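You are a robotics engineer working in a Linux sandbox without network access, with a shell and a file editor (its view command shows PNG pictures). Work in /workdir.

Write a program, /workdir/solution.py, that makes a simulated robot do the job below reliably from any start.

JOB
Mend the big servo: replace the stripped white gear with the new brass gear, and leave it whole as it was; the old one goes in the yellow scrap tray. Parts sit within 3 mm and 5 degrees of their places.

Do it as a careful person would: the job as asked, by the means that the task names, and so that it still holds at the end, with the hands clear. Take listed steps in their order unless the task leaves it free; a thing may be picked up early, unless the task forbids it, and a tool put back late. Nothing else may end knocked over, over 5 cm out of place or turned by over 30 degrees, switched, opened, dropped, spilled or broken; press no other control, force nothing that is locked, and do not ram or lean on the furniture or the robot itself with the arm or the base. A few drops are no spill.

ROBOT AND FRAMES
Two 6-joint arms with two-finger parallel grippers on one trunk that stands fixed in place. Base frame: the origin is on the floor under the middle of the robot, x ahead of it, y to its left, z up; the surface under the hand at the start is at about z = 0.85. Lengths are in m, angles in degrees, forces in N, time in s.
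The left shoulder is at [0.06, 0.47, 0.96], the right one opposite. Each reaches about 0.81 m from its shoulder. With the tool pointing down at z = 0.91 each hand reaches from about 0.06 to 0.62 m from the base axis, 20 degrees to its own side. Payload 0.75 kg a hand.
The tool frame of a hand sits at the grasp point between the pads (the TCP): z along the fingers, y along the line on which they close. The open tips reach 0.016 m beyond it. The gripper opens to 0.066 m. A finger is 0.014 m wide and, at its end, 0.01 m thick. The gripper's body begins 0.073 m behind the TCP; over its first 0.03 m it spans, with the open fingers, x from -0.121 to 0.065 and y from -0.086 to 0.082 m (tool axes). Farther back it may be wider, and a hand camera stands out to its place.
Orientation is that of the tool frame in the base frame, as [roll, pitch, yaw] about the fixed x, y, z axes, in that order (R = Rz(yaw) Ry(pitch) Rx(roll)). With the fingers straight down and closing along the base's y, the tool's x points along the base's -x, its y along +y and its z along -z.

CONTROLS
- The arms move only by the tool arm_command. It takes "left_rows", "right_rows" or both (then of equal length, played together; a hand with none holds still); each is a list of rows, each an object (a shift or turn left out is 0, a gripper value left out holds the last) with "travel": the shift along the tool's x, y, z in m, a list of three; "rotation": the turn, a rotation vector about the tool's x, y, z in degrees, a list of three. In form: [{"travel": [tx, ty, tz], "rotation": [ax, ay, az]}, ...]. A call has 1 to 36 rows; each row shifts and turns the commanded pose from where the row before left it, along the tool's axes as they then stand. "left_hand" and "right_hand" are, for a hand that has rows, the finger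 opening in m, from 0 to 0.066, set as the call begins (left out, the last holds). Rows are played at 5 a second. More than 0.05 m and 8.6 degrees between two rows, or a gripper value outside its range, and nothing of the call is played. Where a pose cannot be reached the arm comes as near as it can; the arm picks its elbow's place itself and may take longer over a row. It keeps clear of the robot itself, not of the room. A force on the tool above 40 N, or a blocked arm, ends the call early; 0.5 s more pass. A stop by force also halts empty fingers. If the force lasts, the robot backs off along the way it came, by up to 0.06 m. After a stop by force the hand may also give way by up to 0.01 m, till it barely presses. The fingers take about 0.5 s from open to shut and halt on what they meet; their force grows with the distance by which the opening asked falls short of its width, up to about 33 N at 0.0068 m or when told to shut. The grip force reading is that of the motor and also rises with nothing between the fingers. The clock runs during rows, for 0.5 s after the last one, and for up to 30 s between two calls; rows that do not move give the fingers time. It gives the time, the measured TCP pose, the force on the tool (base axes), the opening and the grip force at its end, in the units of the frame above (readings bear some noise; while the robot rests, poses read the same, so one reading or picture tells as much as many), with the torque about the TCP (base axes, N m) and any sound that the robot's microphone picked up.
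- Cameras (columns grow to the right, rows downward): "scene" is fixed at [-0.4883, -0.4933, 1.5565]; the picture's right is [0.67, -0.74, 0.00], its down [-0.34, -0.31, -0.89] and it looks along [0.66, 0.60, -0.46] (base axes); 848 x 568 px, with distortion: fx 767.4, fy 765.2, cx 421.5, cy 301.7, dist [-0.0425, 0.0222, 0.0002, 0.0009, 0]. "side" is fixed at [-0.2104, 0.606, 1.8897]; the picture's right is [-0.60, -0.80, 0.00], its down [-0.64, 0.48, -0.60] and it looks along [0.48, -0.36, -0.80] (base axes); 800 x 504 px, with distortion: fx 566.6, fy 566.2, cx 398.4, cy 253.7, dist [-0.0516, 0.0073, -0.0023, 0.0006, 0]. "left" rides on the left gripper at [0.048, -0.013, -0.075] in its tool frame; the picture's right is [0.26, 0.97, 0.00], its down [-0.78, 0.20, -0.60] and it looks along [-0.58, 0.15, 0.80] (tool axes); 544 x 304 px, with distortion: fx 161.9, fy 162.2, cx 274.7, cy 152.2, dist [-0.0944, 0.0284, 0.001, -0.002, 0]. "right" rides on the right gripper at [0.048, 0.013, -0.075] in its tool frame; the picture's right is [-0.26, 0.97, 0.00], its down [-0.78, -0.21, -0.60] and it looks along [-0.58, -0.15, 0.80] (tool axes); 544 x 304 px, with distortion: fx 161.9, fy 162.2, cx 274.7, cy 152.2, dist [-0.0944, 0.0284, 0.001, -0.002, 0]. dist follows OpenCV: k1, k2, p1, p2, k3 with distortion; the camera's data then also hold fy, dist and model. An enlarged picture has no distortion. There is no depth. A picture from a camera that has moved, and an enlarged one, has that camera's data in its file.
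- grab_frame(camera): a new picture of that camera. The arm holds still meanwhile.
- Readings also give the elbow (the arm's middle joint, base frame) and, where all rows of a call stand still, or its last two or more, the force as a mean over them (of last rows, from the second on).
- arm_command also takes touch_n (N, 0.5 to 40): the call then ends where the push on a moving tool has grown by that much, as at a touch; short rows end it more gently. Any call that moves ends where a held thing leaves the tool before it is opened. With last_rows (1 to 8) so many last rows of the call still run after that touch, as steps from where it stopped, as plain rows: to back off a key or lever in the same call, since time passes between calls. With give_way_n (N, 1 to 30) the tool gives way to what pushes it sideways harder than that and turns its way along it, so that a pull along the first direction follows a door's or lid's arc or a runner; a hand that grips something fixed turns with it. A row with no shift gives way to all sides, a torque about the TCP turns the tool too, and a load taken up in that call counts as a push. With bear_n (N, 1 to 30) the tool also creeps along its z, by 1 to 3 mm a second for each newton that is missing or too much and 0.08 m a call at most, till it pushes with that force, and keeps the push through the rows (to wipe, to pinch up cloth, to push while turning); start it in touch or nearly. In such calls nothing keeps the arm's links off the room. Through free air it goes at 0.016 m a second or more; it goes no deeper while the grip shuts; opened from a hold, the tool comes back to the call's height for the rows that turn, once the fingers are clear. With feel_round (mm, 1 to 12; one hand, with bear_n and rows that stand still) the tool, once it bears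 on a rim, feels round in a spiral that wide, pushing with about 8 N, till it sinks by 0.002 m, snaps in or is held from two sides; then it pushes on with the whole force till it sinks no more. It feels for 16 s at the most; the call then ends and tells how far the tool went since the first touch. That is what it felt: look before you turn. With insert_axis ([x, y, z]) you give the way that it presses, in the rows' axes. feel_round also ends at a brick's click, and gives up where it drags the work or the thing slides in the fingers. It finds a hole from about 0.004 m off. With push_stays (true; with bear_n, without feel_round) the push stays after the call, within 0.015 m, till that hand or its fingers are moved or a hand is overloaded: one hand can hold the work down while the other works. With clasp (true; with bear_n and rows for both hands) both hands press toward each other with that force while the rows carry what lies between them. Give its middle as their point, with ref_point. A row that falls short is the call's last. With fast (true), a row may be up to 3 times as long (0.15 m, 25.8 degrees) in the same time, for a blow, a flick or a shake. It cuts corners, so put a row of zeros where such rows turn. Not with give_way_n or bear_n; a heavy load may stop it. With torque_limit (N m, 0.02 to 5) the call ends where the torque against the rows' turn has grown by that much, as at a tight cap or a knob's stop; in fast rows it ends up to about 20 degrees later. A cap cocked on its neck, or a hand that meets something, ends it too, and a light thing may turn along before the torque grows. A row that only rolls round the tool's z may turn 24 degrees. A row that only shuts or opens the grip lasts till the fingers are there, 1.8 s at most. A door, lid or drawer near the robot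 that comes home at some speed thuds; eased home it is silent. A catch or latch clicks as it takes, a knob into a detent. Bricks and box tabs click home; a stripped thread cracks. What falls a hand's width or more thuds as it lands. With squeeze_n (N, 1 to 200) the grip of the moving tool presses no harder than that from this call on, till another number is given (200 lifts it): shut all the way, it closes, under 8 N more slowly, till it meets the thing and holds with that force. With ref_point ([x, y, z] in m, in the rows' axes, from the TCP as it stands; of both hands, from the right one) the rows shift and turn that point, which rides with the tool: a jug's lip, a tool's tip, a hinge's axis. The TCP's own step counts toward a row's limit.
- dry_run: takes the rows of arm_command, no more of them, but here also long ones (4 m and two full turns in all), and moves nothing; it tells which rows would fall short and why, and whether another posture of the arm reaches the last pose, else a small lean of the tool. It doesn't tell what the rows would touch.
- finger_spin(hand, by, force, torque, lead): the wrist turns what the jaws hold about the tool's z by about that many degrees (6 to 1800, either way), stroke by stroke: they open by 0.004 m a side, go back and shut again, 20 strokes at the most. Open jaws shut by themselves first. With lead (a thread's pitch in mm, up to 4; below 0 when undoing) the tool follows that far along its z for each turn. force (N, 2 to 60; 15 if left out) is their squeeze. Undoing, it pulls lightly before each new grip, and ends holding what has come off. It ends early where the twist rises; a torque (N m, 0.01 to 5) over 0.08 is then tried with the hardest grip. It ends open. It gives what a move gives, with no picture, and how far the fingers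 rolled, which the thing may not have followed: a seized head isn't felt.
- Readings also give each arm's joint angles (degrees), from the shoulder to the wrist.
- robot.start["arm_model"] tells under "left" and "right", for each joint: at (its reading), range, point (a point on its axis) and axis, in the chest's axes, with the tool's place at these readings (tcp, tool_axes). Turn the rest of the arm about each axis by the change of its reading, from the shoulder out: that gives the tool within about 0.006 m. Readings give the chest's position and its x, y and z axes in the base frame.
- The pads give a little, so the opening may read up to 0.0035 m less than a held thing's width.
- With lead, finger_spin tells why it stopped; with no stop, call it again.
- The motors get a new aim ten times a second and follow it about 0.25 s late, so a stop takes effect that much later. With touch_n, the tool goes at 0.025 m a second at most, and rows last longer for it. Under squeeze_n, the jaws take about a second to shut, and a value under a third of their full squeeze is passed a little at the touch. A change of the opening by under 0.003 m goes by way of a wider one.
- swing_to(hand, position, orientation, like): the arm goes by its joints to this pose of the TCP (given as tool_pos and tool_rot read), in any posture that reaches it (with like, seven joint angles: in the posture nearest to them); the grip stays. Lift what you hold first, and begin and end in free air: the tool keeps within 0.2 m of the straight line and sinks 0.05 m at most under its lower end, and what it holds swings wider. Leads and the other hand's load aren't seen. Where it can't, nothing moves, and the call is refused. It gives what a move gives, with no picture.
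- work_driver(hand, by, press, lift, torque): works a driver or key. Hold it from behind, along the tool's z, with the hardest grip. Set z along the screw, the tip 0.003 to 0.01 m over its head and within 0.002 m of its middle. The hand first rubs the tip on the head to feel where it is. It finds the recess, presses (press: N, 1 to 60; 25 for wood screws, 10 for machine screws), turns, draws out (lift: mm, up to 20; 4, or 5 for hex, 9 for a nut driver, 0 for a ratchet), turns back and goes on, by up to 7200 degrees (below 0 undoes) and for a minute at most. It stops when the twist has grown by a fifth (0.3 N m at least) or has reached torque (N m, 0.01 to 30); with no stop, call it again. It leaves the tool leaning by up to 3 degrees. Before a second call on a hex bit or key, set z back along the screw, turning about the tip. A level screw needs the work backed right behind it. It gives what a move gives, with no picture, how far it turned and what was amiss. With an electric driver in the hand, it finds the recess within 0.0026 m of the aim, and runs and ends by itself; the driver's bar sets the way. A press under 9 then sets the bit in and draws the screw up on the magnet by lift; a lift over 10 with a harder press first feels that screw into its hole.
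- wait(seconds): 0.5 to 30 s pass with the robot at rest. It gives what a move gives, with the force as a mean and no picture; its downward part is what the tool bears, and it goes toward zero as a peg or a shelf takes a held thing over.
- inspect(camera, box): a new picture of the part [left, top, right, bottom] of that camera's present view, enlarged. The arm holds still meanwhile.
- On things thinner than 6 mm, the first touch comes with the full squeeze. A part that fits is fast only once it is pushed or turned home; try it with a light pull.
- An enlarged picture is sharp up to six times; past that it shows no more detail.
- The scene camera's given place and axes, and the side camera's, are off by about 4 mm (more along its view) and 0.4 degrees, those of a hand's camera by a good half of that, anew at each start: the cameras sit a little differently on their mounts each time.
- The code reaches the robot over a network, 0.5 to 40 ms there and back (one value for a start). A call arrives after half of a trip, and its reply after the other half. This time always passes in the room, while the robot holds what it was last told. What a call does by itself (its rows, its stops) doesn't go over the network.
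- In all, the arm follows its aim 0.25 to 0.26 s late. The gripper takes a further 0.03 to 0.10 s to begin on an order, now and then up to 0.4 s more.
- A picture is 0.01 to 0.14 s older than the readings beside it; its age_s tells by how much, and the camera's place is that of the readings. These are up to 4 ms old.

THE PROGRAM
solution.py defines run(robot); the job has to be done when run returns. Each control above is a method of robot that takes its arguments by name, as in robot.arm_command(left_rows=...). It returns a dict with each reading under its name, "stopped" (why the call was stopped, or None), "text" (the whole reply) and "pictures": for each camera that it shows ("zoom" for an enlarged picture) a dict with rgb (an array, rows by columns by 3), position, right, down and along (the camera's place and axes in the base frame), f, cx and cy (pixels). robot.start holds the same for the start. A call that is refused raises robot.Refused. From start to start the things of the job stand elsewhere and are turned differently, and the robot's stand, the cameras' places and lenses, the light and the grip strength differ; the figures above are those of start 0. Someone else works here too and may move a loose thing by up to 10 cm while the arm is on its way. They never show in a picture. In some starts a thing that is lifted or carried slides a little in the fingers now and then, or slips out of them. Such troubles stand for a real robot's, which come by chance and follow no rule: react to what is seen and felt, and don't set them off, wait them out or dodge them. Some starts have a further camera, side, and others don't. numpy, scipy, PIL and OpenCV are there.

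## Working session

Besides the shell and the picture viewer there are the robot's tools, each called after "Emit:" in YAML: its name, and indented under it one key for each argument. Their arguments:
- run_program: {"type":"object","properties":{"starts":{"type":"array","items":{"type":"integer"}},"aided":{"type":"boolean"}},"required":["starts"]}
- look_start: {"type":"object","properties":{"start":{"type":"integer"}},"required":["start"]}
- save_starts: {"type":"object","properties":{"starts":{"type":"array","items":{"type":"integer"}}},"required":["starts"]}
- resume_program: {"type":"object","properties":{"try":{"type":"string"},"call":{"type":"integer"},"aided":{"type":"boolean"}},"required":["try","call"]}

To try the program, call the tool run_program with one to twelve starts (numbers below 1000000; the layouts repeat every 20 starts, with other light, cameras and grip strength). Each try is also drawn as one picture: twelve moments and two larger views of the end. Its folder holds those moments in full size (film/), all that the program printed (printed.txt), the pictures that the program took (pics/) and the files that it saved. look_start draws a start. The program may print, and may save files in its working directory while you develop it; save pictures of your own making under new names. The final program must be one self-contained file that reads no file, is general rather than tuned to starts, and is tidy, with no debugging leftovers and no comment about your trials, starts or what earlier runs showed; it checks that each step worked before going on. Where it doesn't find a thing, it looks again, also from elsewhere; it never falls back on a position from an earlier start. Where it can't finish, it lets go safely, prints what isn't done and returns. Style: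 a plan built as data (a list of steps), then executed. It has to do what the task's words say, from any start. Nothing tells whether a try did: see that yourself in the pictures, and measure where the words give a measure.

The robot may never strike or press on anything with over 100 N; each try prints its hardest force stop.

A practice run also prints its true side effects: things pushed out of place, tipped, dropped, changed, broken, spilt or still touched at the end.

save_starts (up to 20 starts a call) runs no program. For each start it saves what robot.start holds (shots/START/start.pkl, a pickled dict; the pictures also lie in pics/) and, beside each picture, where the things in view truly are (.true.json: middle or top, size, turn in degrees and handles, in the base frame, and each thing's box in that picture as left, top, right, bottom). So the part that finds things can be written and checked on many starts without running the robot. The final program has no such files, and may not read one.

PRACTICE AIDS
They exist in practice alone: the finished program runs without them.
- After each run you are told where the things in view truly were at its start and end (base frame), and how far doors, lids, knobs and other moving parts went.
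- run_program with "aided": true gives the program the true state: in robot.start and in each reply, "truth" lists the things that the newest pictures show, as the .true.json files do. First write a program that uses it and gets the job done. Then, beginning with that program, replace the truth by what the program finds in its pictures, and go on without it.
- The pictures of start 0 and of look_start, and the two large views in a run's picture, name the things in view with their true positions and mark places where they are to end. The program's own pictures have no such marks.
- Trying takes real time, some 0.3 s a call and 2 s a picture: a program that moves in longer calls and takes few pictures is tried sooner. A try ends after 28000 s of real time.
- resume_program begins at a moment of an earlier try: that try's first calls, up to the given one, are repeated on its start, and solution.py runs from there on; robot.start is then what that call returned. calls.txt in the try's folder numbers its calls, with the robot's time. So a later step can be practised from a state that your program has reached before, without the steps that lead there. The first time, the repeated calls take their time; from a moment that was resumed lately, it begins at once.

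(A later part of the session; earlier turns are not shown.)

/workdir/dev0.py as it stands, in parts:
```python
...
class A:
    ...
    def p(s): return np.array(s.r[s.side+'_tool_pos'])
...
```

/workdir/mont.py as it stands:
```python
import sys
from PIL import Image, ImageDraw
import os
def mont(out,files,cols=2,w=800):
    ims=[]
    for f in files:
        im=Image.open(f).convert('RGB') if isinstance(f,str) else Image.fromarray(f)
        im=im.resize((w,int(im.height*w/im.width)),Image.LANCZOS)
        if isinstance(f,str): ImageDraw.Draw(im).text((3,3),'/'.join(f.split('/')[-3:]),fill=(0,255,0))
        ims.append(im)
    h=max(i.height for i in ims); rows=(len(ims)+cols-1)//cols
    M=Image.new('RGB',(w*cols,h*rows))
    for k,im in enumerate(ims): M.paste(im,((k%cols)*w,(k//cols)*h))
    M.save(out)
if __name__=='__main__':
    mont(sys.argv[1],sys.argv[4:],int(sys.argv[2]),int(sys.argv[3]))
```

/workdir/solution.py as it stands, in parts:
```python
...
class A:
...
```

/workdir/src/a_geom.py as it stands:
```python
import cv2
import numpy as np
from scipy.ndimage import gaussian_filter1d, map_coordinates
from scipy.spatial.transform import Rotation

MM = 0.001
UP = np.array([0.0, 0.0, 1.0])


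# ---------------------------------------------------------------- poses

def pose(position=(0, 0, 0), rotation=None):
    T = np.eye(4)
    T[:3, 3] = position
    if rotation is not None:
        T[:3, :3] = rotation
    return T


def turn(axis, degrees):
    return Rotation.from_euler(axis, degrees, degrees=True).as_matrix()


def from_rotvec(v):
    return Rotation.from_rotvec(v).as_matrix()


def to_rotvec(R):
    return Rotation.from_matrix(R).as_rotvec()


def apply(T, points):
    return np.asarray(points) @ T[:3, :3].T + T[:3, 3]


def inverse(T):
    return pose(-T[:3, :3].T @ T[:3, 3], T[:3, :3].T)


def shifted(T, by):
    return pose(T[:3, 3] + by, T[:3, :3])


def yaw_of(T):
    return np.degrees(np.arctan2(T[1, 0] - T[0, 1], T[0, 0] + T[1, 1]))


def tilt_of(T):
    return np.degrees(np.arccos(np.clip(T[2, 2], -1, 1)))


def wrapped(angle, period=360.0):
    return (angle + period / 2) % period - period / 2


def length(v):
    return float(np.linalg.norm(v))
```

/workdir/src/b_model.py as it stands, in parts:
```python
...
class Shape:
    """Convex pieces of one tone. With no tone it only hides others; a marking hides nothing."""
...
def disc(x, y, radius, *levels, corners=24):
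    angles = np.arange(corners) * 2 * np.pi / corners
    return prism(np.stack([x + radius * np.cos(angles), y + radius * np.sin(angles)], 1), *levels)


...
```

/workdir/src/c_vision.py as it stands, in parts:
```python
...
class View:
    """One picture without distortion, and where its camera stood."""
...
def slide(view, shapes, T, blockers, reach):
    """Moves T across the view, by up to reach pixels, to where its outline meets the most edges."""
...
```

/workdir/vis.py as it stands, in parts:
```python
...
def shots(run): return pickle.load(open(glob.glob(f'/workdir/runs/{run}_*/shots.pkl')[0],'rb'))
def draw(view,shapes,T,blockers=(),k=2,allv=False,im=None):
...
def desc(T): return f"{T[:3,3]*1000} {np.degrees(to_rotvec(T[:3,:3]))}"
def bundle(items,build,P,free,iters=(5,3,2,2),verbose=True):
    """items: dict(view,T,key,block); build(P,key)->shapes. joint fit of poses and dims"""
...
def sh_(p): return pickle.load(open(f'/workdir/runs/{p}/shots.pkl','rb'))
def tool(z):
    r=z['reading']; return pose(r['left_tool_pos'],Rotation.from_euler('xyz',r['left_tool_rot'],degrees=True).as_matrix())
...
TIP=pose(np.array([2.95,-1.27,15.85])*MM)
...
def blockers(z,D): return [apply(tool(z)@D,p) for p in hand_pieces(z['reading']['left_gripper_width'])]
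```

View /workdir/v/a.png

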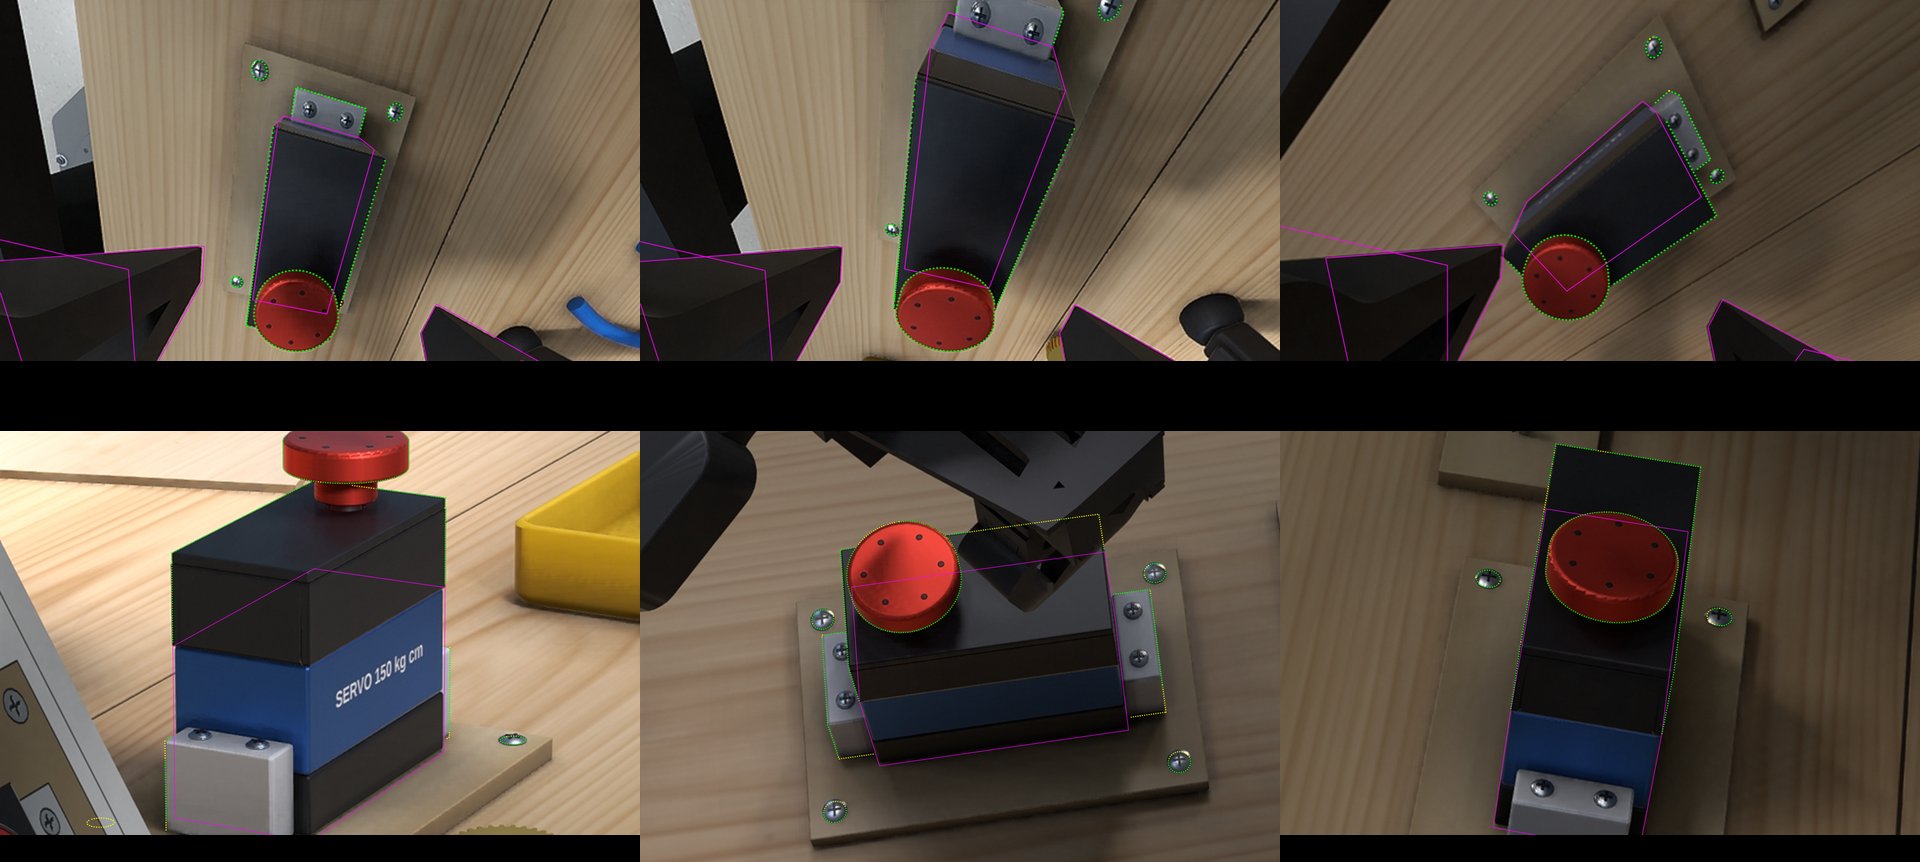

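```bash
cd /workdir
cat > an.py <<'EOF'
from vis import *
P=dict(bx=19,by=38,kx=14.85,ky=50,kz=-20,px=32,py=52,pr=3.4,pz=-44,dx=14.5,dy=33.5,dr=2,dh=4,mx=0,my=17,mr=4.3,m0=8,m1=15.5,nx=0,ny=1,nr=1.5,nh=19,sy=-19,sr=4,sh=36)
def build(P,key):
    out=[Shape('top',[box(P['bx'],-P['by'],P['by'],0)],'blue',seen_where=lambda p:(p[:,1]<P['by']*MM-.0003)&(key!='s')),Shape('body',[box(P['bx'],-P['by'],P['by'],-.1,-44)]),
      Shape('block',[box(P['kx'],38,P['ky'],P['kz'],-44)],'pale'),
      Shape('out',[disc(0,-19,16,.5,7.5)]),Shape('shaft',[disc(0,P['sy'],P['sr'],7.5,P['sh'])],'light',weight=.3),
      Shape('pin',[disc(P['nx'],P['ny'],P['nr'],0,P['nh'])],'light'),Shape('pinion',[disc(P['mx'],P['my'],P['mr'],P['m0'],P['m1'])],'brass',weight=.3)]
    out+=[Shape('dowel',[disc(s*P['dx'],P['dy'],P['dr'],0,P['dh'])],'light') for s in(1,-1)]
    out+=[Shape('screw',[disc(s*P['px'],t*P['py'],P['pr'],P['pz']+.5)],'grey',solid=False) for s in(1,-1) for t in (1,-1)]
    if key=='s': out[0]=Shape('top',[box(P['bx'],-P['by'],P['by'],0,-27)],'blue')
    return out
S=shots('010'); S6=shots('006'); S5=shots('005'); print(list(S6),list(S5))
T0=pose([.305,.08,.9]); D=TIP@pose(np.array([.91,-2.22,-2.74])*MM)
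items=[]
for nm,z,key in [(k,S[k],'h') for k in('w2','b3','b4')]+[(k,S6[k],'h') for k in list(S6)[::4]]+[(k,S[k],'s') for k in('w2s','b3s','b4s')]:
    v=View(z); sh=build(P,key); bl=blockers(z,D) if key=='h' else []
    if nm in('w2','b3','b4'): bl=bl+[apply(tool(z)@D,disc(-3,0,15,-16,0))]
    T=slide(v,sh[:3],T0,bl,40); ts=(5,5,5) if key=='h' else (.3,.3,.3); F=fit([v],sh,T,bl,turn_sd=ts); print(nm,desc(inverse(T0)@F.T),round(F.support,2))
    items.append(dict(view=v,T=F.T,key=key,block=bl,turn_sd=ts))
bundle(items,build,P,['bx','px','py','dx','dy','dr','dh','mx','my','mr','m1','nx','ny','nr','nh','sy','sh'],iters=(6,4,3,2,2))
mont('v/a.png',[draw(it['view'],build(P,it['key']),it['T'],it['block']) for it in [items[i] for i in (0,1,3,-1)]],2,900)
EOF
time python an.py
```

```text
['j0_0', 'j0_1', 'j0_2', 'j0_3', 'j0_4', 'j1_5', 'j1_6', 'j1_7', 'j1_8', 'j1_9', 'j2_10', 'j2_11', 'j2_12', 'j2_13', 'j2_14', 'j3_15', 'j3_16', 'j3_17', 'j3_18', 'j3_19', 'j4_20', 'j4_21', 'j4_22', 'j4_23', 'j4_24', 'j5_25', 'j5_26', 'j5_27', 'j5_28', 'j5_29'] ['h0', 's0', 'h1', 's1', 'h2', 's2', 's3', 'h3', 's3b', 'h4', 'h5', 's5', 's6', 'h6', 'h7']
w2 [-3.89  3.94 -0.85] [ 2.31  3.51  1.86] 0.77
b3 [-5.34  3.73 -2.24] [ 2.17  3.13  1.65] 0.77
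b4 [-4.13  5.01 -0.94] [-0.06  1.60  1.83] 0.7
j0_0 [-4.76  3.86 -0.90] [-0.61  3.55  1.62] 0.66
j0_4 [-4.75  2.89 -0.72] [-0.65  3.37  1.82] 0.68
j1_8 [-4.69  3.29 -0.80] [-0.46  3.94  1.69] 0.64
j2_12 [-4.56  4.32 -1.03] [ 0.46  3.72  1.80] 0.66
j3_16 [-4.90  3.72 -0.70] [-0.60  3.81  1.59] 0.65
j4_20 [-4.79  3.46 -1.17] [-0.52  3.95  1.70] 0.65
j4_24 [-5.30  3.35 -1.48] [-0.64  4.00  1.65] 0.65
j5_28 [-5.00  3.43 -1.54] [-0.56  3.83  1.66] 0.65
w2s [ 6.19  7.86 -2.88] [ 0.30  0.04  0.52] 0.63
b3s [ 6.30  7.95 -2.99] [ 0.32  0.06  0.52] 0.64
b4s [ 6.25  7.89 -2.95] [ 0.35  0.04  0.58] 0.62
6 [ 0.72  0.54] {'bx': 18.8, 'px': 32.31, 'py': 52.05, 'dx': 14.29, 'dy': 33.31, 'dr': 1.83, 'dh': 3.96, 'mx': 0.18, 'my': 17.07, 'mr': 4.14, 'm1': 15.57, 'nx': 0.23, 'ny': 1.11, 'nr': 1.52, 'nh': 18.32, 'sy': -19.08, 'sh': 36.0}
4 [ 0.79  0.45] {'bx': 18.75, 'px': 32.39, 'py': 52.09, 'dx': 14.24, 'dy': 33.25, 'dr': 1.79, 'dh': 3.9, 'mx': 0.22, 'my': 17.06, 'mr': 4.05, 'm1': 15.67, 'nx': 0.36, 'ny': 1.13, 'nr': 1.53, 'nh': 17.94, 'sy': -19.2, 'sh': 35.96}
3 [ 0.80  0.42] {'bx': 18.72, 'px': 32.42, 'py': 52.09, 'dx': 14.22, 'dy': 33.22, 'dr': 1.77, 'dh': 3.84, 'mx': 0.25, 'my': 17.03, 'mr': 4.0, 'm1': 15.7, 'nx': 0.42, 'ny': 1.1, 'nr': 1.53, 'nh': 17.82, 'sy': -19.29, 'sh': 35.9}
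2 [ 0.80  0.40] {'bx': 18.69, 'px': 32.42, 'py': 52.08, 'dx': 14.2, 'dy': 33.21, 'dr': 1.75, 'dh': 3.84, 'mx': 0.26, 'my': 17.04, 'mr': 3.96, 'm1': 15.72, 'nx': 0.43, 'ny': 1.07, 'nr': 1.53, 'nh': 17.82, 'sy': -19.34, 'sh': 35.92}
2 [ 0.80  0.40] {'bx': 18.66, 'px': 32.41, 'py': 52.06, 'dx': 14.19, 'dy': 33.23, 'dr': 1.74, 'dh': 3.83, 'mx': 0.27, 'my': 17.07, 'mr': 3.92, 'm1': 15.74, 'nx': 0.44, 'ny': 1.07, 'nr': 1.53, 'nh': 17.81, 'sy': -19.35, 'sh': 35.92}
real	0m9.757s
user	0m9.669s
sys	0m0.288s
```

View /workdir/v/a.png

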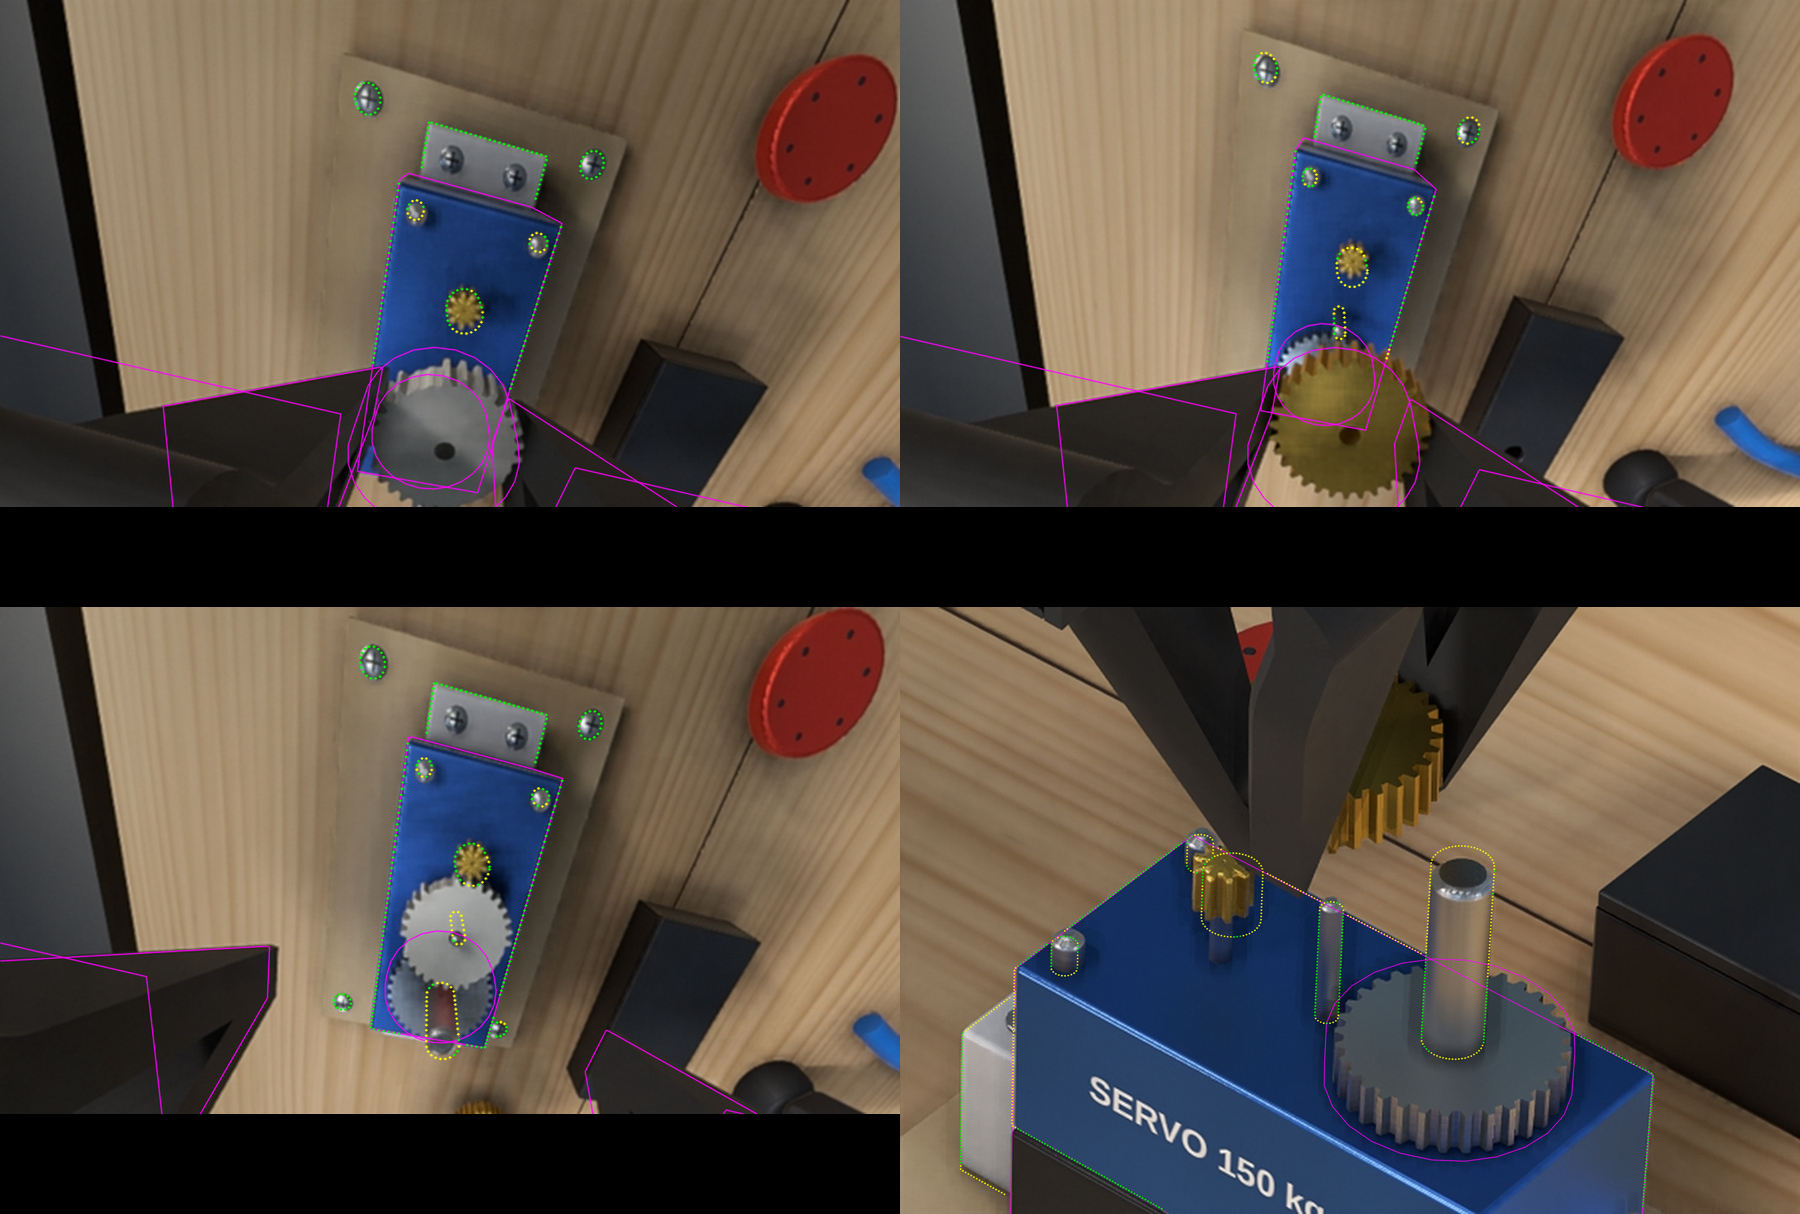

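```bash
cd /workdir && cat > an.py <<'EOF'
from vis import *
items=pickle.load(open('v/items.pkl','rb'))
horn=np.concatenate([disc(0,-19,15.95,34.5,41.5,corners=48),disc(0,-19,14.9,42.6,corners=48)])
sh=[Shape('horn',[horn],'red'),Shape('case',[box(19,-38,38,24,0)],'dark',seen_where=lambda p:p[:,2]>.0235),Shape('body',[box(19,-38,38,0,-45)]),
      Shape('block',[box(14.85,38,50,-20.2,-44)],'pale')]+[Shape('screw',[disc(s*32.3,t*52.1,3.4,-43.8)],'grey',solid=False) for s in(1,-1) for t in (1,-1)]
for it in items:
    v=View(it['z']); F=fit([v],sh,it['T'],it['block'])
    G=tool(it['z'])@it['D']; Gt=it['T0']@inverse(F.T)@G; Gn=tool(it['z'])@TIP
    print(it['n'],it['k'],(Gt[:3,3]-Gn[:3,3])*1000,np.degrees(to_rotvec(Gt[:3,:3]@G[:3,:3].T)),round(F.support,2))
S6=shots('006');T0=pose([.305,.08,.9]); D=TIP@pose(np.array([.91,-2.22,-2.74])*MM)
sh=[Shape('top',[box(18.7,-38,38,0)],'blue',seen_where=lambda p:p[:,1]<.0377),Shape('body',[box(19,-38,38,-.1,-44)]),Shape('out',[disc(0,-19,16,.5,7.5)]),Shape('shaft',[disc(0,-19,4,7.5,35)])]+sh[3:]
T=None
for k,z in S6.items():
    v=View(z); bl=blockers(z,D); T=slide(v,sh,T0,bl,40) if T is None else T; F=fit([v],sh,T,bl,reaches=(10,8,5,3,2)); T=F.T
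    G=tool(z)@D; Gt=T0@inverse(F.T)@G; Gn=tool(z)@TIP
    print(k,(Gt[:3,3]-Gn[:3,3])*1000,np.degrees(to_rotvec(Gt[:3,:3]@G[:3,:3].T)),round(F.support,2),np.array(z['reading']['left_joint angles'])[[0,1,3,4,5,6]])
EOF
time python an.py
```

```text
4 0 [ 3.28  3.40  0.46] [ 1.70 -1.99 -0.05] 0.99
4 1 [ 4.03  2.42 -0.36] [ 2.18 -1.71 -0.56] 0.98
4 2 [ 4.28  2.34 -0.54] [ 2.12 -1.53 -0.87] 0.99
4 3 [ 3.65  2.52 -0.70] [ 2.05 -1.50 -0.87] 0.98
4 4 [ 4.56  2.59 -1.40] [ 2.08 -1.47 -0.99] 0.99
4 5 [ 4.03  2.36 -1.51] [ 2.14 -1.45 -0.97] 1.0
4 6 [ 4.04  2.54 -0.97] [ 2.25 -1.38 -0.98] 0.98
4 7 [ 4.15  2.94 -0.99] [ 2.18 -1.50 -0.89] 1.0
4 8 [ 1.26  2.45 -3.48] [ 2.16 -0.85 -1.24] 1.0
4 9 [ 3.77  3.45 -1.24] [ 2.20 -1.45 -0.98] 1.0
7 0 [ 0.37 -5.16  0.68] [ 0.06 -4.58 -0.11] 0.93
7 1 [ 3.15 -7.15 -1.17] [ 1.25 -4.54 -1.97] 1.0
7 2 [ 3.96 -6.38 -1.55] [ 1.30 -4.45 -2.33] 1.0
7 3 [ 2.50 -6.20 -1.07] [ 1.25 -4.58 -2.10] 1.0
7 4 [ 3.98 -6.60 -2.33] [ 1.05 -4.33 -2.58] 1.0
7 5 [ 3.23 -6.59 -3.35] [ 1.23 -4.42 -2.46] 1.0
7 6 [ 3.28 -0.30 -2.78] [-1.31 -4.61 -2.38] 0.83
7 7 [ 3.55 -5.69 -1.42] [ 1.24 -4.54 -2.29] 1.0
7 8 [ 2.55 -4.54 -3.51] [ 1.49 -4.74 -2.56] 1.0
7 9 [ 3.52 -5.44 -2.12] [ 1.25 -4.37 -2.37] 1.0
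9 0 [-2.44 14.49  0.12] [ 0.11  0.71 -0.72] 0.87
9 1 [ 0.42 15.19 -2.45] [-1.53  1.89 -0.50] 0.83
9 2 [  6.88   2.56  11.17] [-0.90  0.24 -0.23] 1.0
9 3 [-1.44 10.78 -8.16] [ 1.83  2.79 -0.35] 0.95
9 4 [ 7.95 -3.90 -6.29] [ 4.96  1.01 -0.58] 0.46
9 5 [ 3.01  6.32  0.72] [ 0.73  1.74 -0.24] 0.98
9 6 [ 2.92  7.03  0.61] [-0.33  1.75 -0.13] 0.98
9 7 [ 2.89  6.51  0.96] [ 0.72  1.74 -0.19] 0.97
9 8 [ 3.07  5.34  0.34] [ 0.27  1.73 -0.38] 0.97
9 9 [ 2.25  7.45  0.68] [ 0.64  1.71 -0.11] 0.99
13 0 [-9.19  3.21  1.21] [-3.31  1.26 -1.50] 0.93
13 1 [-1.60  2.98  4.85] [-4.06  3.05 -1.30] 0.97
13 2 [-2.00  1.92  4.08] [-4.35  3.24 -0.21] 1.0
13 3 [-0.65  1.59  5.30] [-4.19  2.79 -1.02] 1.0
13 4 [-3.09 -0.32  3.94] [ 1.85  2.10  3.08] 0.54
13 5 [-2.07  2.21  3.89] [-4.19  3.17 -0.38] 1.0
13 6 [-2.01  1.51  3.67] [-4.73  3.06  0.34] 0.99
13 7 [-2.24  2.46  3.93] [-4.30  3.11 -0.36] 0.98
13 8 [ 1.54  1.79  8.93] [-4.66  2.55  1.06] 1.0
13 9 [-2.35  2.51  4.26] [-4.35  3.17 -0.36] 0.99
16 0 [ 2.51 -0.88  2.49] [ 0.13 -3.23 -0.77] 0.96
16 1 [ 3.30 -2.44  1.66] [ 0.68 -2.94 -1.34] 0.97
16 2 [ 3.36 -3.04  1.30] [ 0.78 -2.75 -1.67] 1.0
16 3 [ 3.52 -2.68  1.08] [ 0.73 -2.79 -1.69] 0.93
16 4 [ 4.15 -3.62  0.59] [ 0.74 -2.73 -1.64] 0.98
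16 5 [ 3.46 -3.31  0.20] [ 0.83 -2.71 -1.64] 0.99
16 6 [ 3.81 -2.67  1.47] [ 0.90 -2.91 -1.67] 1.0
16 7 [ 3.55 -2.86  1.32] [ 0.70 -2.71 -1.70] 1.0
16 8 [ 2.11 -1.82 -0.34] [ 0.93 -2.50 -1.76] 0.99
16 9 [ 3.46 -1.83  0.74] [ 0.88 -2.63 -1.73] 0.99
18 0 [ 2.25  3.72  2.58] [ 0.83 -1.26  1.80] 0.93
18 1 [ 2.81  2.89  1.97] [ 1.30 -1.01  1.41] 0.99
18 2 [ 3.11  2.41  0.95] [ 1.37 -0.79  1.19] 1.0
18 3 [ 1.85  1.94  0.95] [ 1.23 -1.00  1.18] 0.98
18 4 [ 4.89  2.27 -0.62] [ 1.43 -0.87  1.18] 1.0
18 5 [ 2.25  2.02 -1.08] [ 1.53 -0.75  1.08] 1.0
18 6 [ 2.67  0.64  0.04] [ 1.46 -0.86  1.11] 0.99
18 7 [ 2.95  3.77  0.17] [ 1.35 -0.78  1.20] 1.0
18 8 [ 1.27  2.45 -1.69] [ 1.40  0.24  0.65] 1.0
18 9 [ 2.85  2.28  0.27] [ 1.00 -0.77  0.67] 1.0
j0_0 [ 0.25 -4.37  1.26] [ 0.39 -2.64 -1.75] 0.98 [ 58.30  21.90  77.80   0.00  80.80 -32.60]
j0_1 [ 0.51 -4.59  1.17] [ 0.41 -2.45 -1.70] 0.99 [ 59.20  21.90  77.80   0.10  80.80 -32.60]
j0_2 [ 0.05 -4.54  1.33] [ 0.39 -2.62 -1.73] 0.99 [ 58.90  21.90  77.70  -0.10  80.80 -32.60]
j0_3 [ 0.08 -4.33  1.47] [ 0.42 -2.68 -1.79] 0.97 [ 56.90  21.90  77.70   0.10  80.60 -32.80]
j0_4 [ 0.14 -4.44  1.56] [ 0.51 -2.74 -1.80] 0.97 [ 56.20  21.80  77.70   0.00  80.70 -32.70]
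j1_5 [ 0.28 -4.21  1.34] [ 0.44 -2.69 -1.79] 0.98 [ 57.70  21.80  77.80   0.00  80.90 -32.50]
j1_6 [ 0.06 -4.41  1.40] [ 0.38 -2.68 -1.76] 0.99 [ 57.70  22.30  77.80   0.00  80.80 -32.50]
j1_7 [ 0.33 -4.48  1.51] [ 0.47 -2.65 -1.79] 0.98 [ 57.70  22.30  77.80   0.00  80.90 -32.50]
j1_8 [ 0.25 -4.26  1.25] [ 0.49 -2.67 -1.75] 0.98 [ 57.60  22.00  77.80   0.00  80.80 -32.50]
j1_9 [ 0.30 -4.56  1.68] [ 0.46 -2.78 -1.73] 0.98 [ 57.60  21.20  77.80   0.00  80.80 -32.50]
j2_10 [ 0.04 -4.40  1.66] [ 0.41 -2.67 -1.81] 0.97 [ 57.50  21.20  78.70   0.00  80.70 -32.60]
j2_11 [ 0.46 -4.35  1.27] [ 0.49 -2.60 -1.80] 0.98 [ 57.60  21.20  79.40   0.00  80.80 -32.60]
j2_12 [ 0.32 -4.28  1.44] [ 0.51 -2.69 -1.78] 0.99 [ 57.50  21.20  79.10   0.10  81.00 -32.60]
j2_13 [ 0.13 -4.12  1.58] [ 0.31 -2.66 -1.69] 0.97 [ 57.50  21.30  76.90   0.00  81.30 -32.60]
j2_14 [ 0.30 -4.38  1.84] [ 0.45 -2.68 -1.72] 0.98 [ 57.50  21.30  76.30  -0.10  81.10 -32.60]
j3_15 [ 0.39 -4.20  1.33] [ 0.37 -2.61 -1.74] 0.98 [ 57.60  21.30  78.00   0.80  80.90 -32.60]
j3_16 [ 0.22 -4.39  1.02] [ 0.41 -2.71 -1.74] 0.98 [ 57.60  21.30  78.00   1.50  80.80 -32.70]
j3_17 [ 0.05 -4.36  1.12] [ 0.49 -2.67 -1.74] 0.98 [ 57.60  21.30  78.00   0.80  80.80 -32.60]
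j3_18 [ 0.41 -4.13  1.80] [ 0.36 -2.66 -1.78] 0.96 [ 57.60  21.30  78.00  -0.40  80.70 -32.60]
j3_19 [ 0.40 -4.48  1.87] [ 0.49 -2.62 -1.83] 0.97 [ 57.60  21.30  78.00  -1.70  80.70 -32.60]
j4_20 [ 0.18 -4.47  1.52] [ 0.47 -2.61 -1.80] 0.98 [ 57.50  21.30  77.80   0.30  81.30 -32.60]
j4_21 [ 0.27 -4.17  1.44] [ 0.49 -2.74 -1.75] 0.99 [ 57.50  21.30  77.80   0.20  82.20 -32.60]
j4_22 [ 0.28 -4.28  1.56] [ 0.54 -2.72 -1.75] 0.99 [ 57.50  21.30  77.80   0.10  82.20 -32.60]
j4_23 [ 0.14 -4.24  1.73] [ 0.36 -2.64 -1.74] 0.97 [ 57.50  21.30  77.70  -0.10  80.60 -32.60]
j4_24 [ 0.37 -4.32  1.92] [ 0.46 -2.60 -1.75] 0.98 [ 57.50  21.30  77.60   0.00  79.50 -32.60]
j5_25 [ 0.19 -4.51  1.30] [ 0.43 -2.71 -1.74] 0.97 [ 57.50  21.40  77.60  -0.10  81.30 -32.00]
j5_26 [ 0.10 -4.34  1.48] [ 0.51 -2.65 -1.78] 0.99 [ 57.50  21.40  77.50   0.00  81.20 -31.10]
j5_27 [ 0.15 -4.21  1.72] [ 0.35 -2.69 -1.75] 0.97 [ 57.50  21.40  77.50  -0.10  81.00 -31.50]
j5_28 [ 0.26 -4.33  1.90] [ 0.38 -2.59 -1.75] 0.97 [ 57.50  21.40  77.50   0.00  81.00 -33.20]
j5_29 [ 0.11 -4.34  1.61] [ 0.53 -2.82 -1.73] 0.97 [ 57.50  21.40  77.50  -0.10  81.10 -34.10]
real	0m6.817s
user	0m6.751s
sys	0m0.268s
```

```bash
cd /workdir && cat > an.py <<'EOF'
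from vis import *
S=sh_('012_start9')
for k in range(10):
    z=S[f'c{k}']; r=z['reading']; print(k,r['t'],r['left_tool_pos'],r['left_tool_rot'],r['left_joint angles'],r['left_wrist_force'],z.get('age_s'),r['stopped'],inverse(tool(z))[:3]@np.r_[z['position'],1]*1000)
print(S['c2'].keys()); print(S['c2']['reading']['text'])
EOF
python an.py; python mont.py v/a.png 4 450 runs/012_start9/z_c{1,2,3,5}.png
```

```text
0 8.2 [0.3674, 0.0863, 1.1242] [-179.6, 2.2, 133.9] [51.2, 39.9, 0.0, 15.2, 0.3, 122.7, 5.2] [-7.8, 7.9, -14.3] 0.027 None [ 47.55 -12.25 -75.50]
1 10.5 [0.4454, 0.0904, 1.0061] [-177.6, -2.4, 89.9] [44.6, 52.0, 0.0, 16.9, -0.1, 114.5, -45.5] [-9.3, 8.8, -1.2] 0.023 None [ 47.79 -12.03 -75.03]
2 11.6 [0.4592, 0.0773, 0.9568] [-179.2, -0.9, 89.8] [44.6, 50.0, 0.0, 30.6, -0.1, 100.7, -45.7] [23.4, -22.7, 5.8] 0.034 None [ 48.46 -12.32 -75.48]
3 12.6 [0.472, 0.0817, 0.9882] [178.8, 1.0, 89.8] [43.4, 54.5, 0.0, 15.6, -0.1, 108.4, -46.9] [-8.6, 8.3, -1.3] 0.038 None [ 47.85 -12.40 -75.22]
4 14.0 [0.4391, 0.082, 0.9577] [-179.0, -0.8, 90.0] [45.6, 42.7, 0.0, 44.0, 0.1, 94.5, -44.4] [22.0, -21.3, 4.5] 0.029 None [ 48.06 -12.41 -75.03]
5 15.3 [0.4504, 0.0783, 0.9897] [178.9, 1.3, 90.0] [45.1, 44.5, 0.0, 34.6, 0.1, 99.3, -45.0] [-22.4, 19.7, -8.2] 0.034 None [ 47.91 -12.16 -75.25]
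6 16.4 [0.456, 0.1086, 0.9545] [-178.8, -1.3, 90.3] [42.4, 41.2, 0.0, 47.3, -0.1, 93.3, -47.3] [21.1, -20.4, 3.8] 0.048 None [ 48.08 -12.24 -75.39]
7 17.5 [0.4545, 0.0839, 0.9897] [178.6, 1.1, 89.6] [44.4, 43.9, 0.0, 35.7, -0.2, 98.7, -46.0] [-19.5, 19.4, -8.4] 0.029 None [ 47.87 -12.11 -75.35]
8 18.9 [0.4558, 0.0766, 0.9532] [-178.6, 18.4, 90.4] [39.5, 34.9, 0.0, 60.8, 15.5, 74.0, -53.3] [19.4, -15.6, 1.6] 0.044 None [ 48.12 -12.26 -75.17]
9 21.4 [0.4545, 0.083, 0.9898] [-179.9, 2.1, 130.0] [44.4, 43.6, 0.0, 36.1, 0.3, 98.2, -5.6] [-20.2, 20.1, -8.4] 0.022 None [ 47.68 -12.14 -75.38]
dict_keys(['position', 'right', 'down', 'along', 'f', 'cx', 'cy', 'age_s', 'rgb', 'reading'])
t: 11.6
left_tool_pos: [0.4592, 0.0773, 0.9568]
left_tool_rot: [-179.2, -0.9, 89.8]
left_wrist_force: [23.4, -22.7, 5.8]
left_torque: [0.14, 0.15, 0.02]
left_gripper_width: 0.0663
left_finger_force: 0.0
left_joint angles: [44.6, 50.0, 0.0, 30.6, -0.1, 100.7, -45.7]
left_elbow: [0.2518, 0.2792, 1.1081]
right_tool_pos: [0.3013, -0.4537, 1.1559]
right_tool_rot: [179.9, -1.0, 179.9]
right_wrist_force: [6.4, 0.7, 1.5]
right_torque: [-0.06, -0.23, -0.09]
right_gripper_width: 0.0658
right_finger_force: 0.1
right_joint angles: [3.7, -18.7, 0.0, 90.8, 0.2, 108.9, 3.9]
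right_elbow: [0.0188, -0.4733, 1.2645]
left joints allow a turn about the tool's z of: [130.0, -220.0]
chest position: [0.0001, -0.0001, 0.96]
chest axes: [[1.0, 0.0, 0.0], [0.0, 1.0, 0.0], [0.0, 0.0, 1.0]]
```

View /workdir/v/a.png

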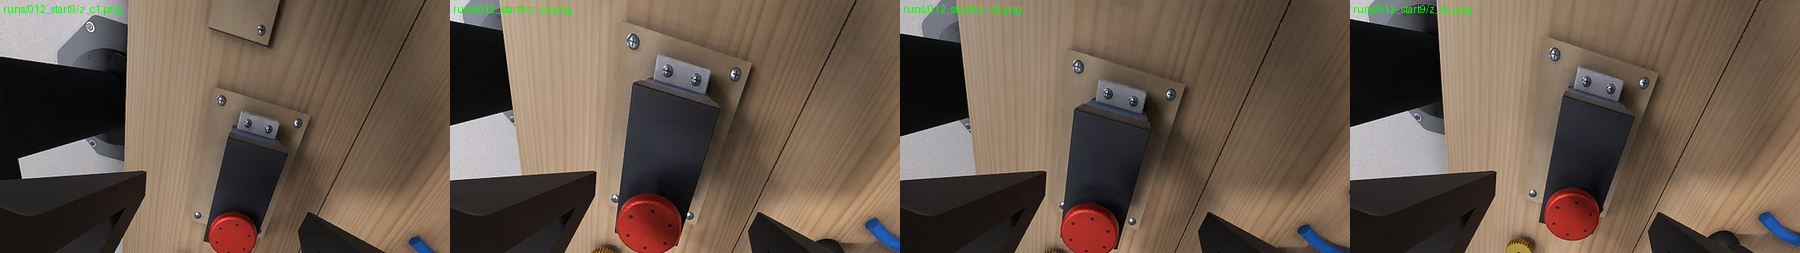

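```bash
cd /workdir
cat > src/d_arm.py <<'EOF'
# ---------------------------------------------------------------- moving an arm

class Linkage:
    """The six joints of one arm."""

    JOINTS = [0, 1, 3, 4, 5, 6]

    def __init__(self, model, chest):
        self.zero = np.radians(np.array(model['at'])[self.JOINTS])
        self.limits = np.radians(np.array(model['range'])[self.JOINTS])
        self.points = apply(chest, np.array(model['point'])[self.JOINTS])
        axes = np.array(model['axis'])[self.JOINTS] @ chest[:3, :3].T
        self.axes = axes / np.linalg.norm(axes, axis=1, keepdims=True)
        self.tool = chest @ pose(model['tcp'], Rotation.from_matrix(np.array(model['tool_axes']).T).as_matrix())

    def forward(self, angles):
        """The tool's pose, and how it changes with each joint."""
        T, axes, points = np.eye(4), [], []
        turns = from_rotvec(self.axes * (angles - self.zero)[:, None])
        for axis, point, R in zip(self.axes, self.points, turns):
            axes.append(T[:3, :3] @ axis)
            points.append(apply(T, point))
            T = T @ pose(point - R @ point, R)
        T = T @ self.tool
        return T, np.vstack([np.cross(axes, T[:3, 3] - np.array(points)).T, np.array(axes).T])

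    def solve(self, T, angles):
        """The joint angles, near the given ones, that bring the tool to T or closest to it."""
        for _ in range(30):
            now, J = self.forward(angles)
            error = np.concatenate([T[:3, 3] - now[:3, 3], to_rotvec(T[:3, :3] @ now[:3, :3].T)])
            if abs(error).max() < 1e-6:
                break
            step = np.linalg.solve(J.T @ J + 1e-5 * np.eye(6), J.T @ error)
            angles = angles + step * min(1.0, 0.3 / (abs(step).max() + 1e-12))
            angles = np.clip(angles, self.limits[:, 0], self.limits[:, 1])
        return angles


def between(A, B, share):
    return pose(A[:3, 3] + share * (B[:3, 3] - A[:3, 3]),
                from_rotvec(share * to_rotvec(B[:3, :3] @ A[:3, :3].T)) @ A[:3, :3])


def apart(A, B):
    """Distance in m and in degrees."""
    return length(B[:3, 3] - A[:3, 3]), np.degrees(length(to_rotvec(B[:3, :3] @ A[:3, :3].T)))


class Arm:
    """Moves one arm to poses as its motors read them.

    A joint only turns once its aim leads it by some angle. That lead is learnt for each joint and direction,
    added to the aim during a move, and taken off at the end so that the joint stays where it is.
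    """

    def __init__(self, robot, side):
        self.robot, self.side = robot, side
        start = robot.start
        self.linkage = Linkage(start['arm_model'][side], pose(start['chest position'], np.array(start['chest axes']).T))
        self.note(start)
        self.aim = self.tool
        self.lead = np.radians([0.3, 0.7, 0.4, 0.1, 0.1, 0.1]) * np.array([[-1.0], [1.0]])

    def note(self, reply):
        self.reply = reply
        rotation = Rotation.from_euler('xyz', reply[self.side + '_tool_rot'], degrees=True).as_matrix()
        self.tool = pose(reply[self.side + '_tool_pos'], rotation)
        self.opening = reply[self.side + '_gripper_width']
        read = np.radians(np.array(reply[self.side + '_joint angles'])[Linkage.JOINTS])
        self.angles = self.linkage.solve(self.tool, read)
        return reply

    def play(self, aims, **options):
        """Takes the aim through these poses; False if the robot stopped on the way."""
        rows = []
        for aim in aims:
            distance, angle = apart(self.aim, aim)
            count = int(max(distance / 0.045, angle / 8)) + 1
            for target in [between(self.aim, aim, (k + 1) / count) for k in range(count)]:
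                step = inverse(self.aim) @ target
                rows.append({'travel': step[:3, 3].tolist(), 'rotation': np.degrees(to_rotvec(step[:3, :3])).tolist()})
                self.aim = target
        for first in range(0, len(rows), 36):
            reply = self.note(self.robot.arm_command(**{self.side + '_rows': rows[first:first + 36]}, **options))
            if reply['stopped']:
                self.aim = self.tool
                return False
        return True

    def move(self, goal, step=0.02, learn=True, **options):
        """One straight move."""
        distance, angle = apart(self.tool, goal)
        count = int(max(distance / step, angle / 6)) + 1
        path = [self.angles]
        for k in range(count):
            path.append(self.linkage.solve(between(self.tool, goal, (k + 1) / count), path[-1]))
        path = np.array(path)
        turns = np.diff(path, axis=0)
        ways = np.sign(turns) * (abs(turns) > np.radians([0.015, 0.015, 0.025, 0.04, 0.04, 0.1]))
        middle, half = self.lead.mean(0), (self.lead[1] - self.lead[0]) / 2
        aims = path + middle + half * np.vstack([ways[:1], ways])
        rest = path[-1] + middle
        if not self.play([self.linkage.forward(q)[0] for q in [*aims, aims[-1], aims[-1], rest]], **options):
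            return False
        if learn:
            for joint in np.flatnonzero(ways[-1]):
                self.lead[int(ways[-1, joint] > 0), joint] += 0.7 * (path[-1, joint] - self.angles[joint])
        return True


EOF
cat > t.py <<'EOF'
import pickle
np.set_printoptions(precision=2,suppress=True,linewidth=200,sign=' ',floatmode='fixed')
def run(robot):
    T={t['name']:t for t in robot.start['truth']}
    cov=np.array(T['black gear cover']['centre'])
    a=Arm(robot,'left'); b=Arm(robot,'right')
    print(robot.start['arm_model']['left']['range'])
    b.move(pose([0.3,-0.45,1.16],b.tool[:3,:3]))
    R=turn('x',-20)@turn('z',-90)@np.diag([-1.,1,-1])
    a.move(pose([*a.tool[:2,3],1.15],a.tool[:3,:3])); a.move(pose([cov[0],cov[1],1.10],R))
    log=[]
    def mv(g,tag):
        q0=a.angles; a.move(g); e=(g[:3,3]-a.tool[:3,3])*1000
        qg=a.linkage.solve(g,q0)
        print(tag,e,np.degrees(to_rotvec(g[:3,:3]@a.tool[:3,:3].T)),'dq',np.degrees(qg-q0),'left',np.degrees(qg-a.angles),a.reply['left_wrist_force'])
        log.append((q0,qg,a.angles,a.lead.copy(),a.reply['t']))
    rng=np.random.default_rng(0)
    g=pose(cov+[0,0,0.075],R)
    for i in range(10):
        for j in range(3): mv(g,f'{i}.{j}')
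        g=pose(cov+[0,0,0.075]+rng.normal(size=3)*(0.006 if i<4 else 0.002),R)
    print(np.degrees(a.lead),np.degrees(a.angles))
    pickle.dump(log,open('log.pkl','wb'))
EOF
cat src/a_geom.py src/d_arm.py t.py > solution.py
```

```text
(no output)
```

Emit:
run_program:
  starts: [9]
  aided: true

```text
start 9: the program ran to its end; ended at 59 s after 33 calls; force stops 0; side effects: none; picture: runs/013_start9/film.png
truly, at the start (base frame, m): new brass gear middle [0.419, -0.038, 0.858], turned 143.0 degrees; black gear cover middle [0.455, 0.08, 0.912], turned -90.0 degrees; red servo horn middle [0.455, 0.061, 0.934], turned -90.0 degrees; scrap tray top [0.445, -0.15, 0.854], turned -90.0 degrees; yellow scrap tray middle [0.445, -0.15, 0.862], turned -90.0 degrees; big servo leaflet middle [0.474, 0.449, 0.983], turned -94.0 degrees; aa battery middle [0.52, -0.34, 0.857], turned -77.0 degrees
truly, at the end (base frame, m): new brass gear middle [0.419, -0.038, 0.858], turned 143.0 degrees; black gear cover middle [0.455, 0.08, 0.912], turned -90.0 degrees; red servo horn middle [0.455, 0.061, 0.934], turned -90.0 degrees; scrap tray top [0.445, -0.15, 0.854], turned -90.0 degrees; wire cutters middle [0.703, 0.052, 0.855], turned -21.0 degrees; yellow scrap tray middle [0.445, -0.15, 0.862], turned -90.0 degrees; wire cutters handle middle [0.702, 0.084, 0.856], turned to -0.0 degrees (shut 0.0, open 22.0); big servo leaflet middle [0.474, 0.449, 0.983], turned -94.0 degrees; camera tripod middle [0.855, 0.062, 1.115], turned -39.0 degrees; aa battery middle [0.52, -0.34, 0.857], turned -77.0 degrees
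truly, parts that move: wire cutters handle turns from 0 (shut) to 22 (open) degrees: -0 at the start, -0 to -0 on the way, -0 at the end
.82 -0.07  0.62  0.19] [13.6, -10.6, 4.1]
4.2 [ 1.01 -0.54 -3.15] [ 0.10 -0.00  0.10] dq [ 0.05  0.31 -0.82 -0.07  0.62  0.19] left [ 0.01  0.33  0.03 -0.08 -0.31  0.03] [-12.6, 11.1, -6.7]
5.0 [-0.05 -0.24  1.01] [-0.20 -0.28  0.20] dq [-0.49  0.39  0.44  0.06 -0.64 -0.60] left [ 0.05 -0.30  0.36 -0.05 -0.46  0.14] [4.4, -4.4, 0.0]
5.1 [ 1.05 -0.04  3.41] [-0.30 -0.09  0.03] dq [ 0.05 -0.30  0.36 -0.05 -0.46  0.14] left [-0.13 -0.05 -0.50  0.17  0.30 -0.03] [-6.8, 6.7, -6.1]
5.2 [ 0.75 -0.34  1.01] [-0.20  0.00  0.10] dq [-0.13 -0.05 -0.50  0.17  0.30 -0.03] left [-0.07  0.06 -0.25  0.15  0.05  0.04] [9.3, -8.8, 1.8]
6.0 [ 0.44  0.11 -4.23] [ 0.40  0.37  0.16] dq [-0.25  0.75 -1.77  0.12  0.90  0.10] left [-0.00  0.50 -0.13 -0.12  0.12  0.21] [-12.2, 10.2, -6.4]
6.1 [-0.16  0.01 -1.63] [ 0.10  0.28  0.10] dq [-0.00  0.50 -0.13 -0.12  0.12  0.21] left [-0.02  0.19 -0.03  0.08  0.10  0.11] [-4.8, 4.1, -2.4]
6.2 [-1.46  0.81  1.17] [-0.10 -0.00 -0.40] dq [-0.02  0.19 -0.03  0.08  0.10  0.11] left [-0.03 -0.38  0.45  0.18 -0.01 -0.46] [8.1, -6.5, 3.7]
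7.0 [ 0.72  0.99  1.54] [-0.10 -0.38  0.04] dq [-0.47 -0.44  0.48  0.27  0.14 -0.89] left [-0.08 -0.32  0.28 -0.13 -0.29 -0.12] [-8.7, 6.0, -5.5]
7.1 [-0.18  0.29  1.44] [ 0.10  0.00 -0.30] dq [-0.08 -0.32  0.28 -0.13 -0.29 -0.12] left [-0.01  0.03 -0.35 -0.04  0.45 -0.20] [15.5, -10.5, 4.8]
7.2 [ 0.72  0.39 -0.76] [ 0.00 -0.00  0.10] dq [-0.01  0.03 -0.35 -0.04  0.45 -0.20] left [-0.08  0.06  0.04  0.00 -0.10 -0.01] [7.2, -5.9, 1.4]
8.0 [ 0.53  0.57 -1.10] [ 0.00 -0.00  0.10] dq [ 0.09  0.97 -1.70 -0.09  0.64  0.39] left [-0.08 -0.01  0.22  0.01 -0.21 -0.04] [1.6, -0.2, -0.8]
8.1 [ 0.03  0.77 -0.60] [ 0.10  0.09  0.17] dq [-0.08 -0.01  0.22  0.01 -0.21 -0.04] left [-0.05 -0.04  0.16 -0.04 -0.02  0.12] [6.0, -5.3, 2.2]
8.2 [ 1.53 -1.23 -1.00] [-0.20  0.00  0.10] dq [-0.05 -0.04  0.16 -0.04 -0.02  0.12] left [-0.05  0.38 -0.41  0.15 -0.10  0.02] [-3.5, 3.1, -3.8]
9.0 [-1.09 -0.71 -1.79] [ 0.20  0.19  0.13] dq [-0.12 -0.03  0.71  0.21 -0.77 -0.24] left [ 0.16  0.10  0.12 -0.10 -0.04  0.31] [9.7, -7.0, 2.9]
9.1 [ 0.61  0.89 -0.69] [-0.00 -0.19  0.17] dq [ 0.16  0.10  0.12 -0.10 -0.04  0.31] left [-0.06 -0.18  0.43 -0.11 -0.42 -0.01] [-11.6, 8.7, -7.0]
9.2 [-0.49  1.59 -0.99] [ 0.10  0.09 -0.23] dq [-0.06 -0.18  0.43 -0.11 -0.42 -0.01] left [-0.12 -0.18  0.47  0.07 -0.05 -0.39] [6.9, -5.2, 2.9]
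[[-0.05 -1.54 -0.22 -0.18  0.05  0.25]
 [ 0.26  0.47  0.33 -0.52 -0.17  0.10]] [ 39.15  32.48  58.86  15.79  76.08 -52.81]
```

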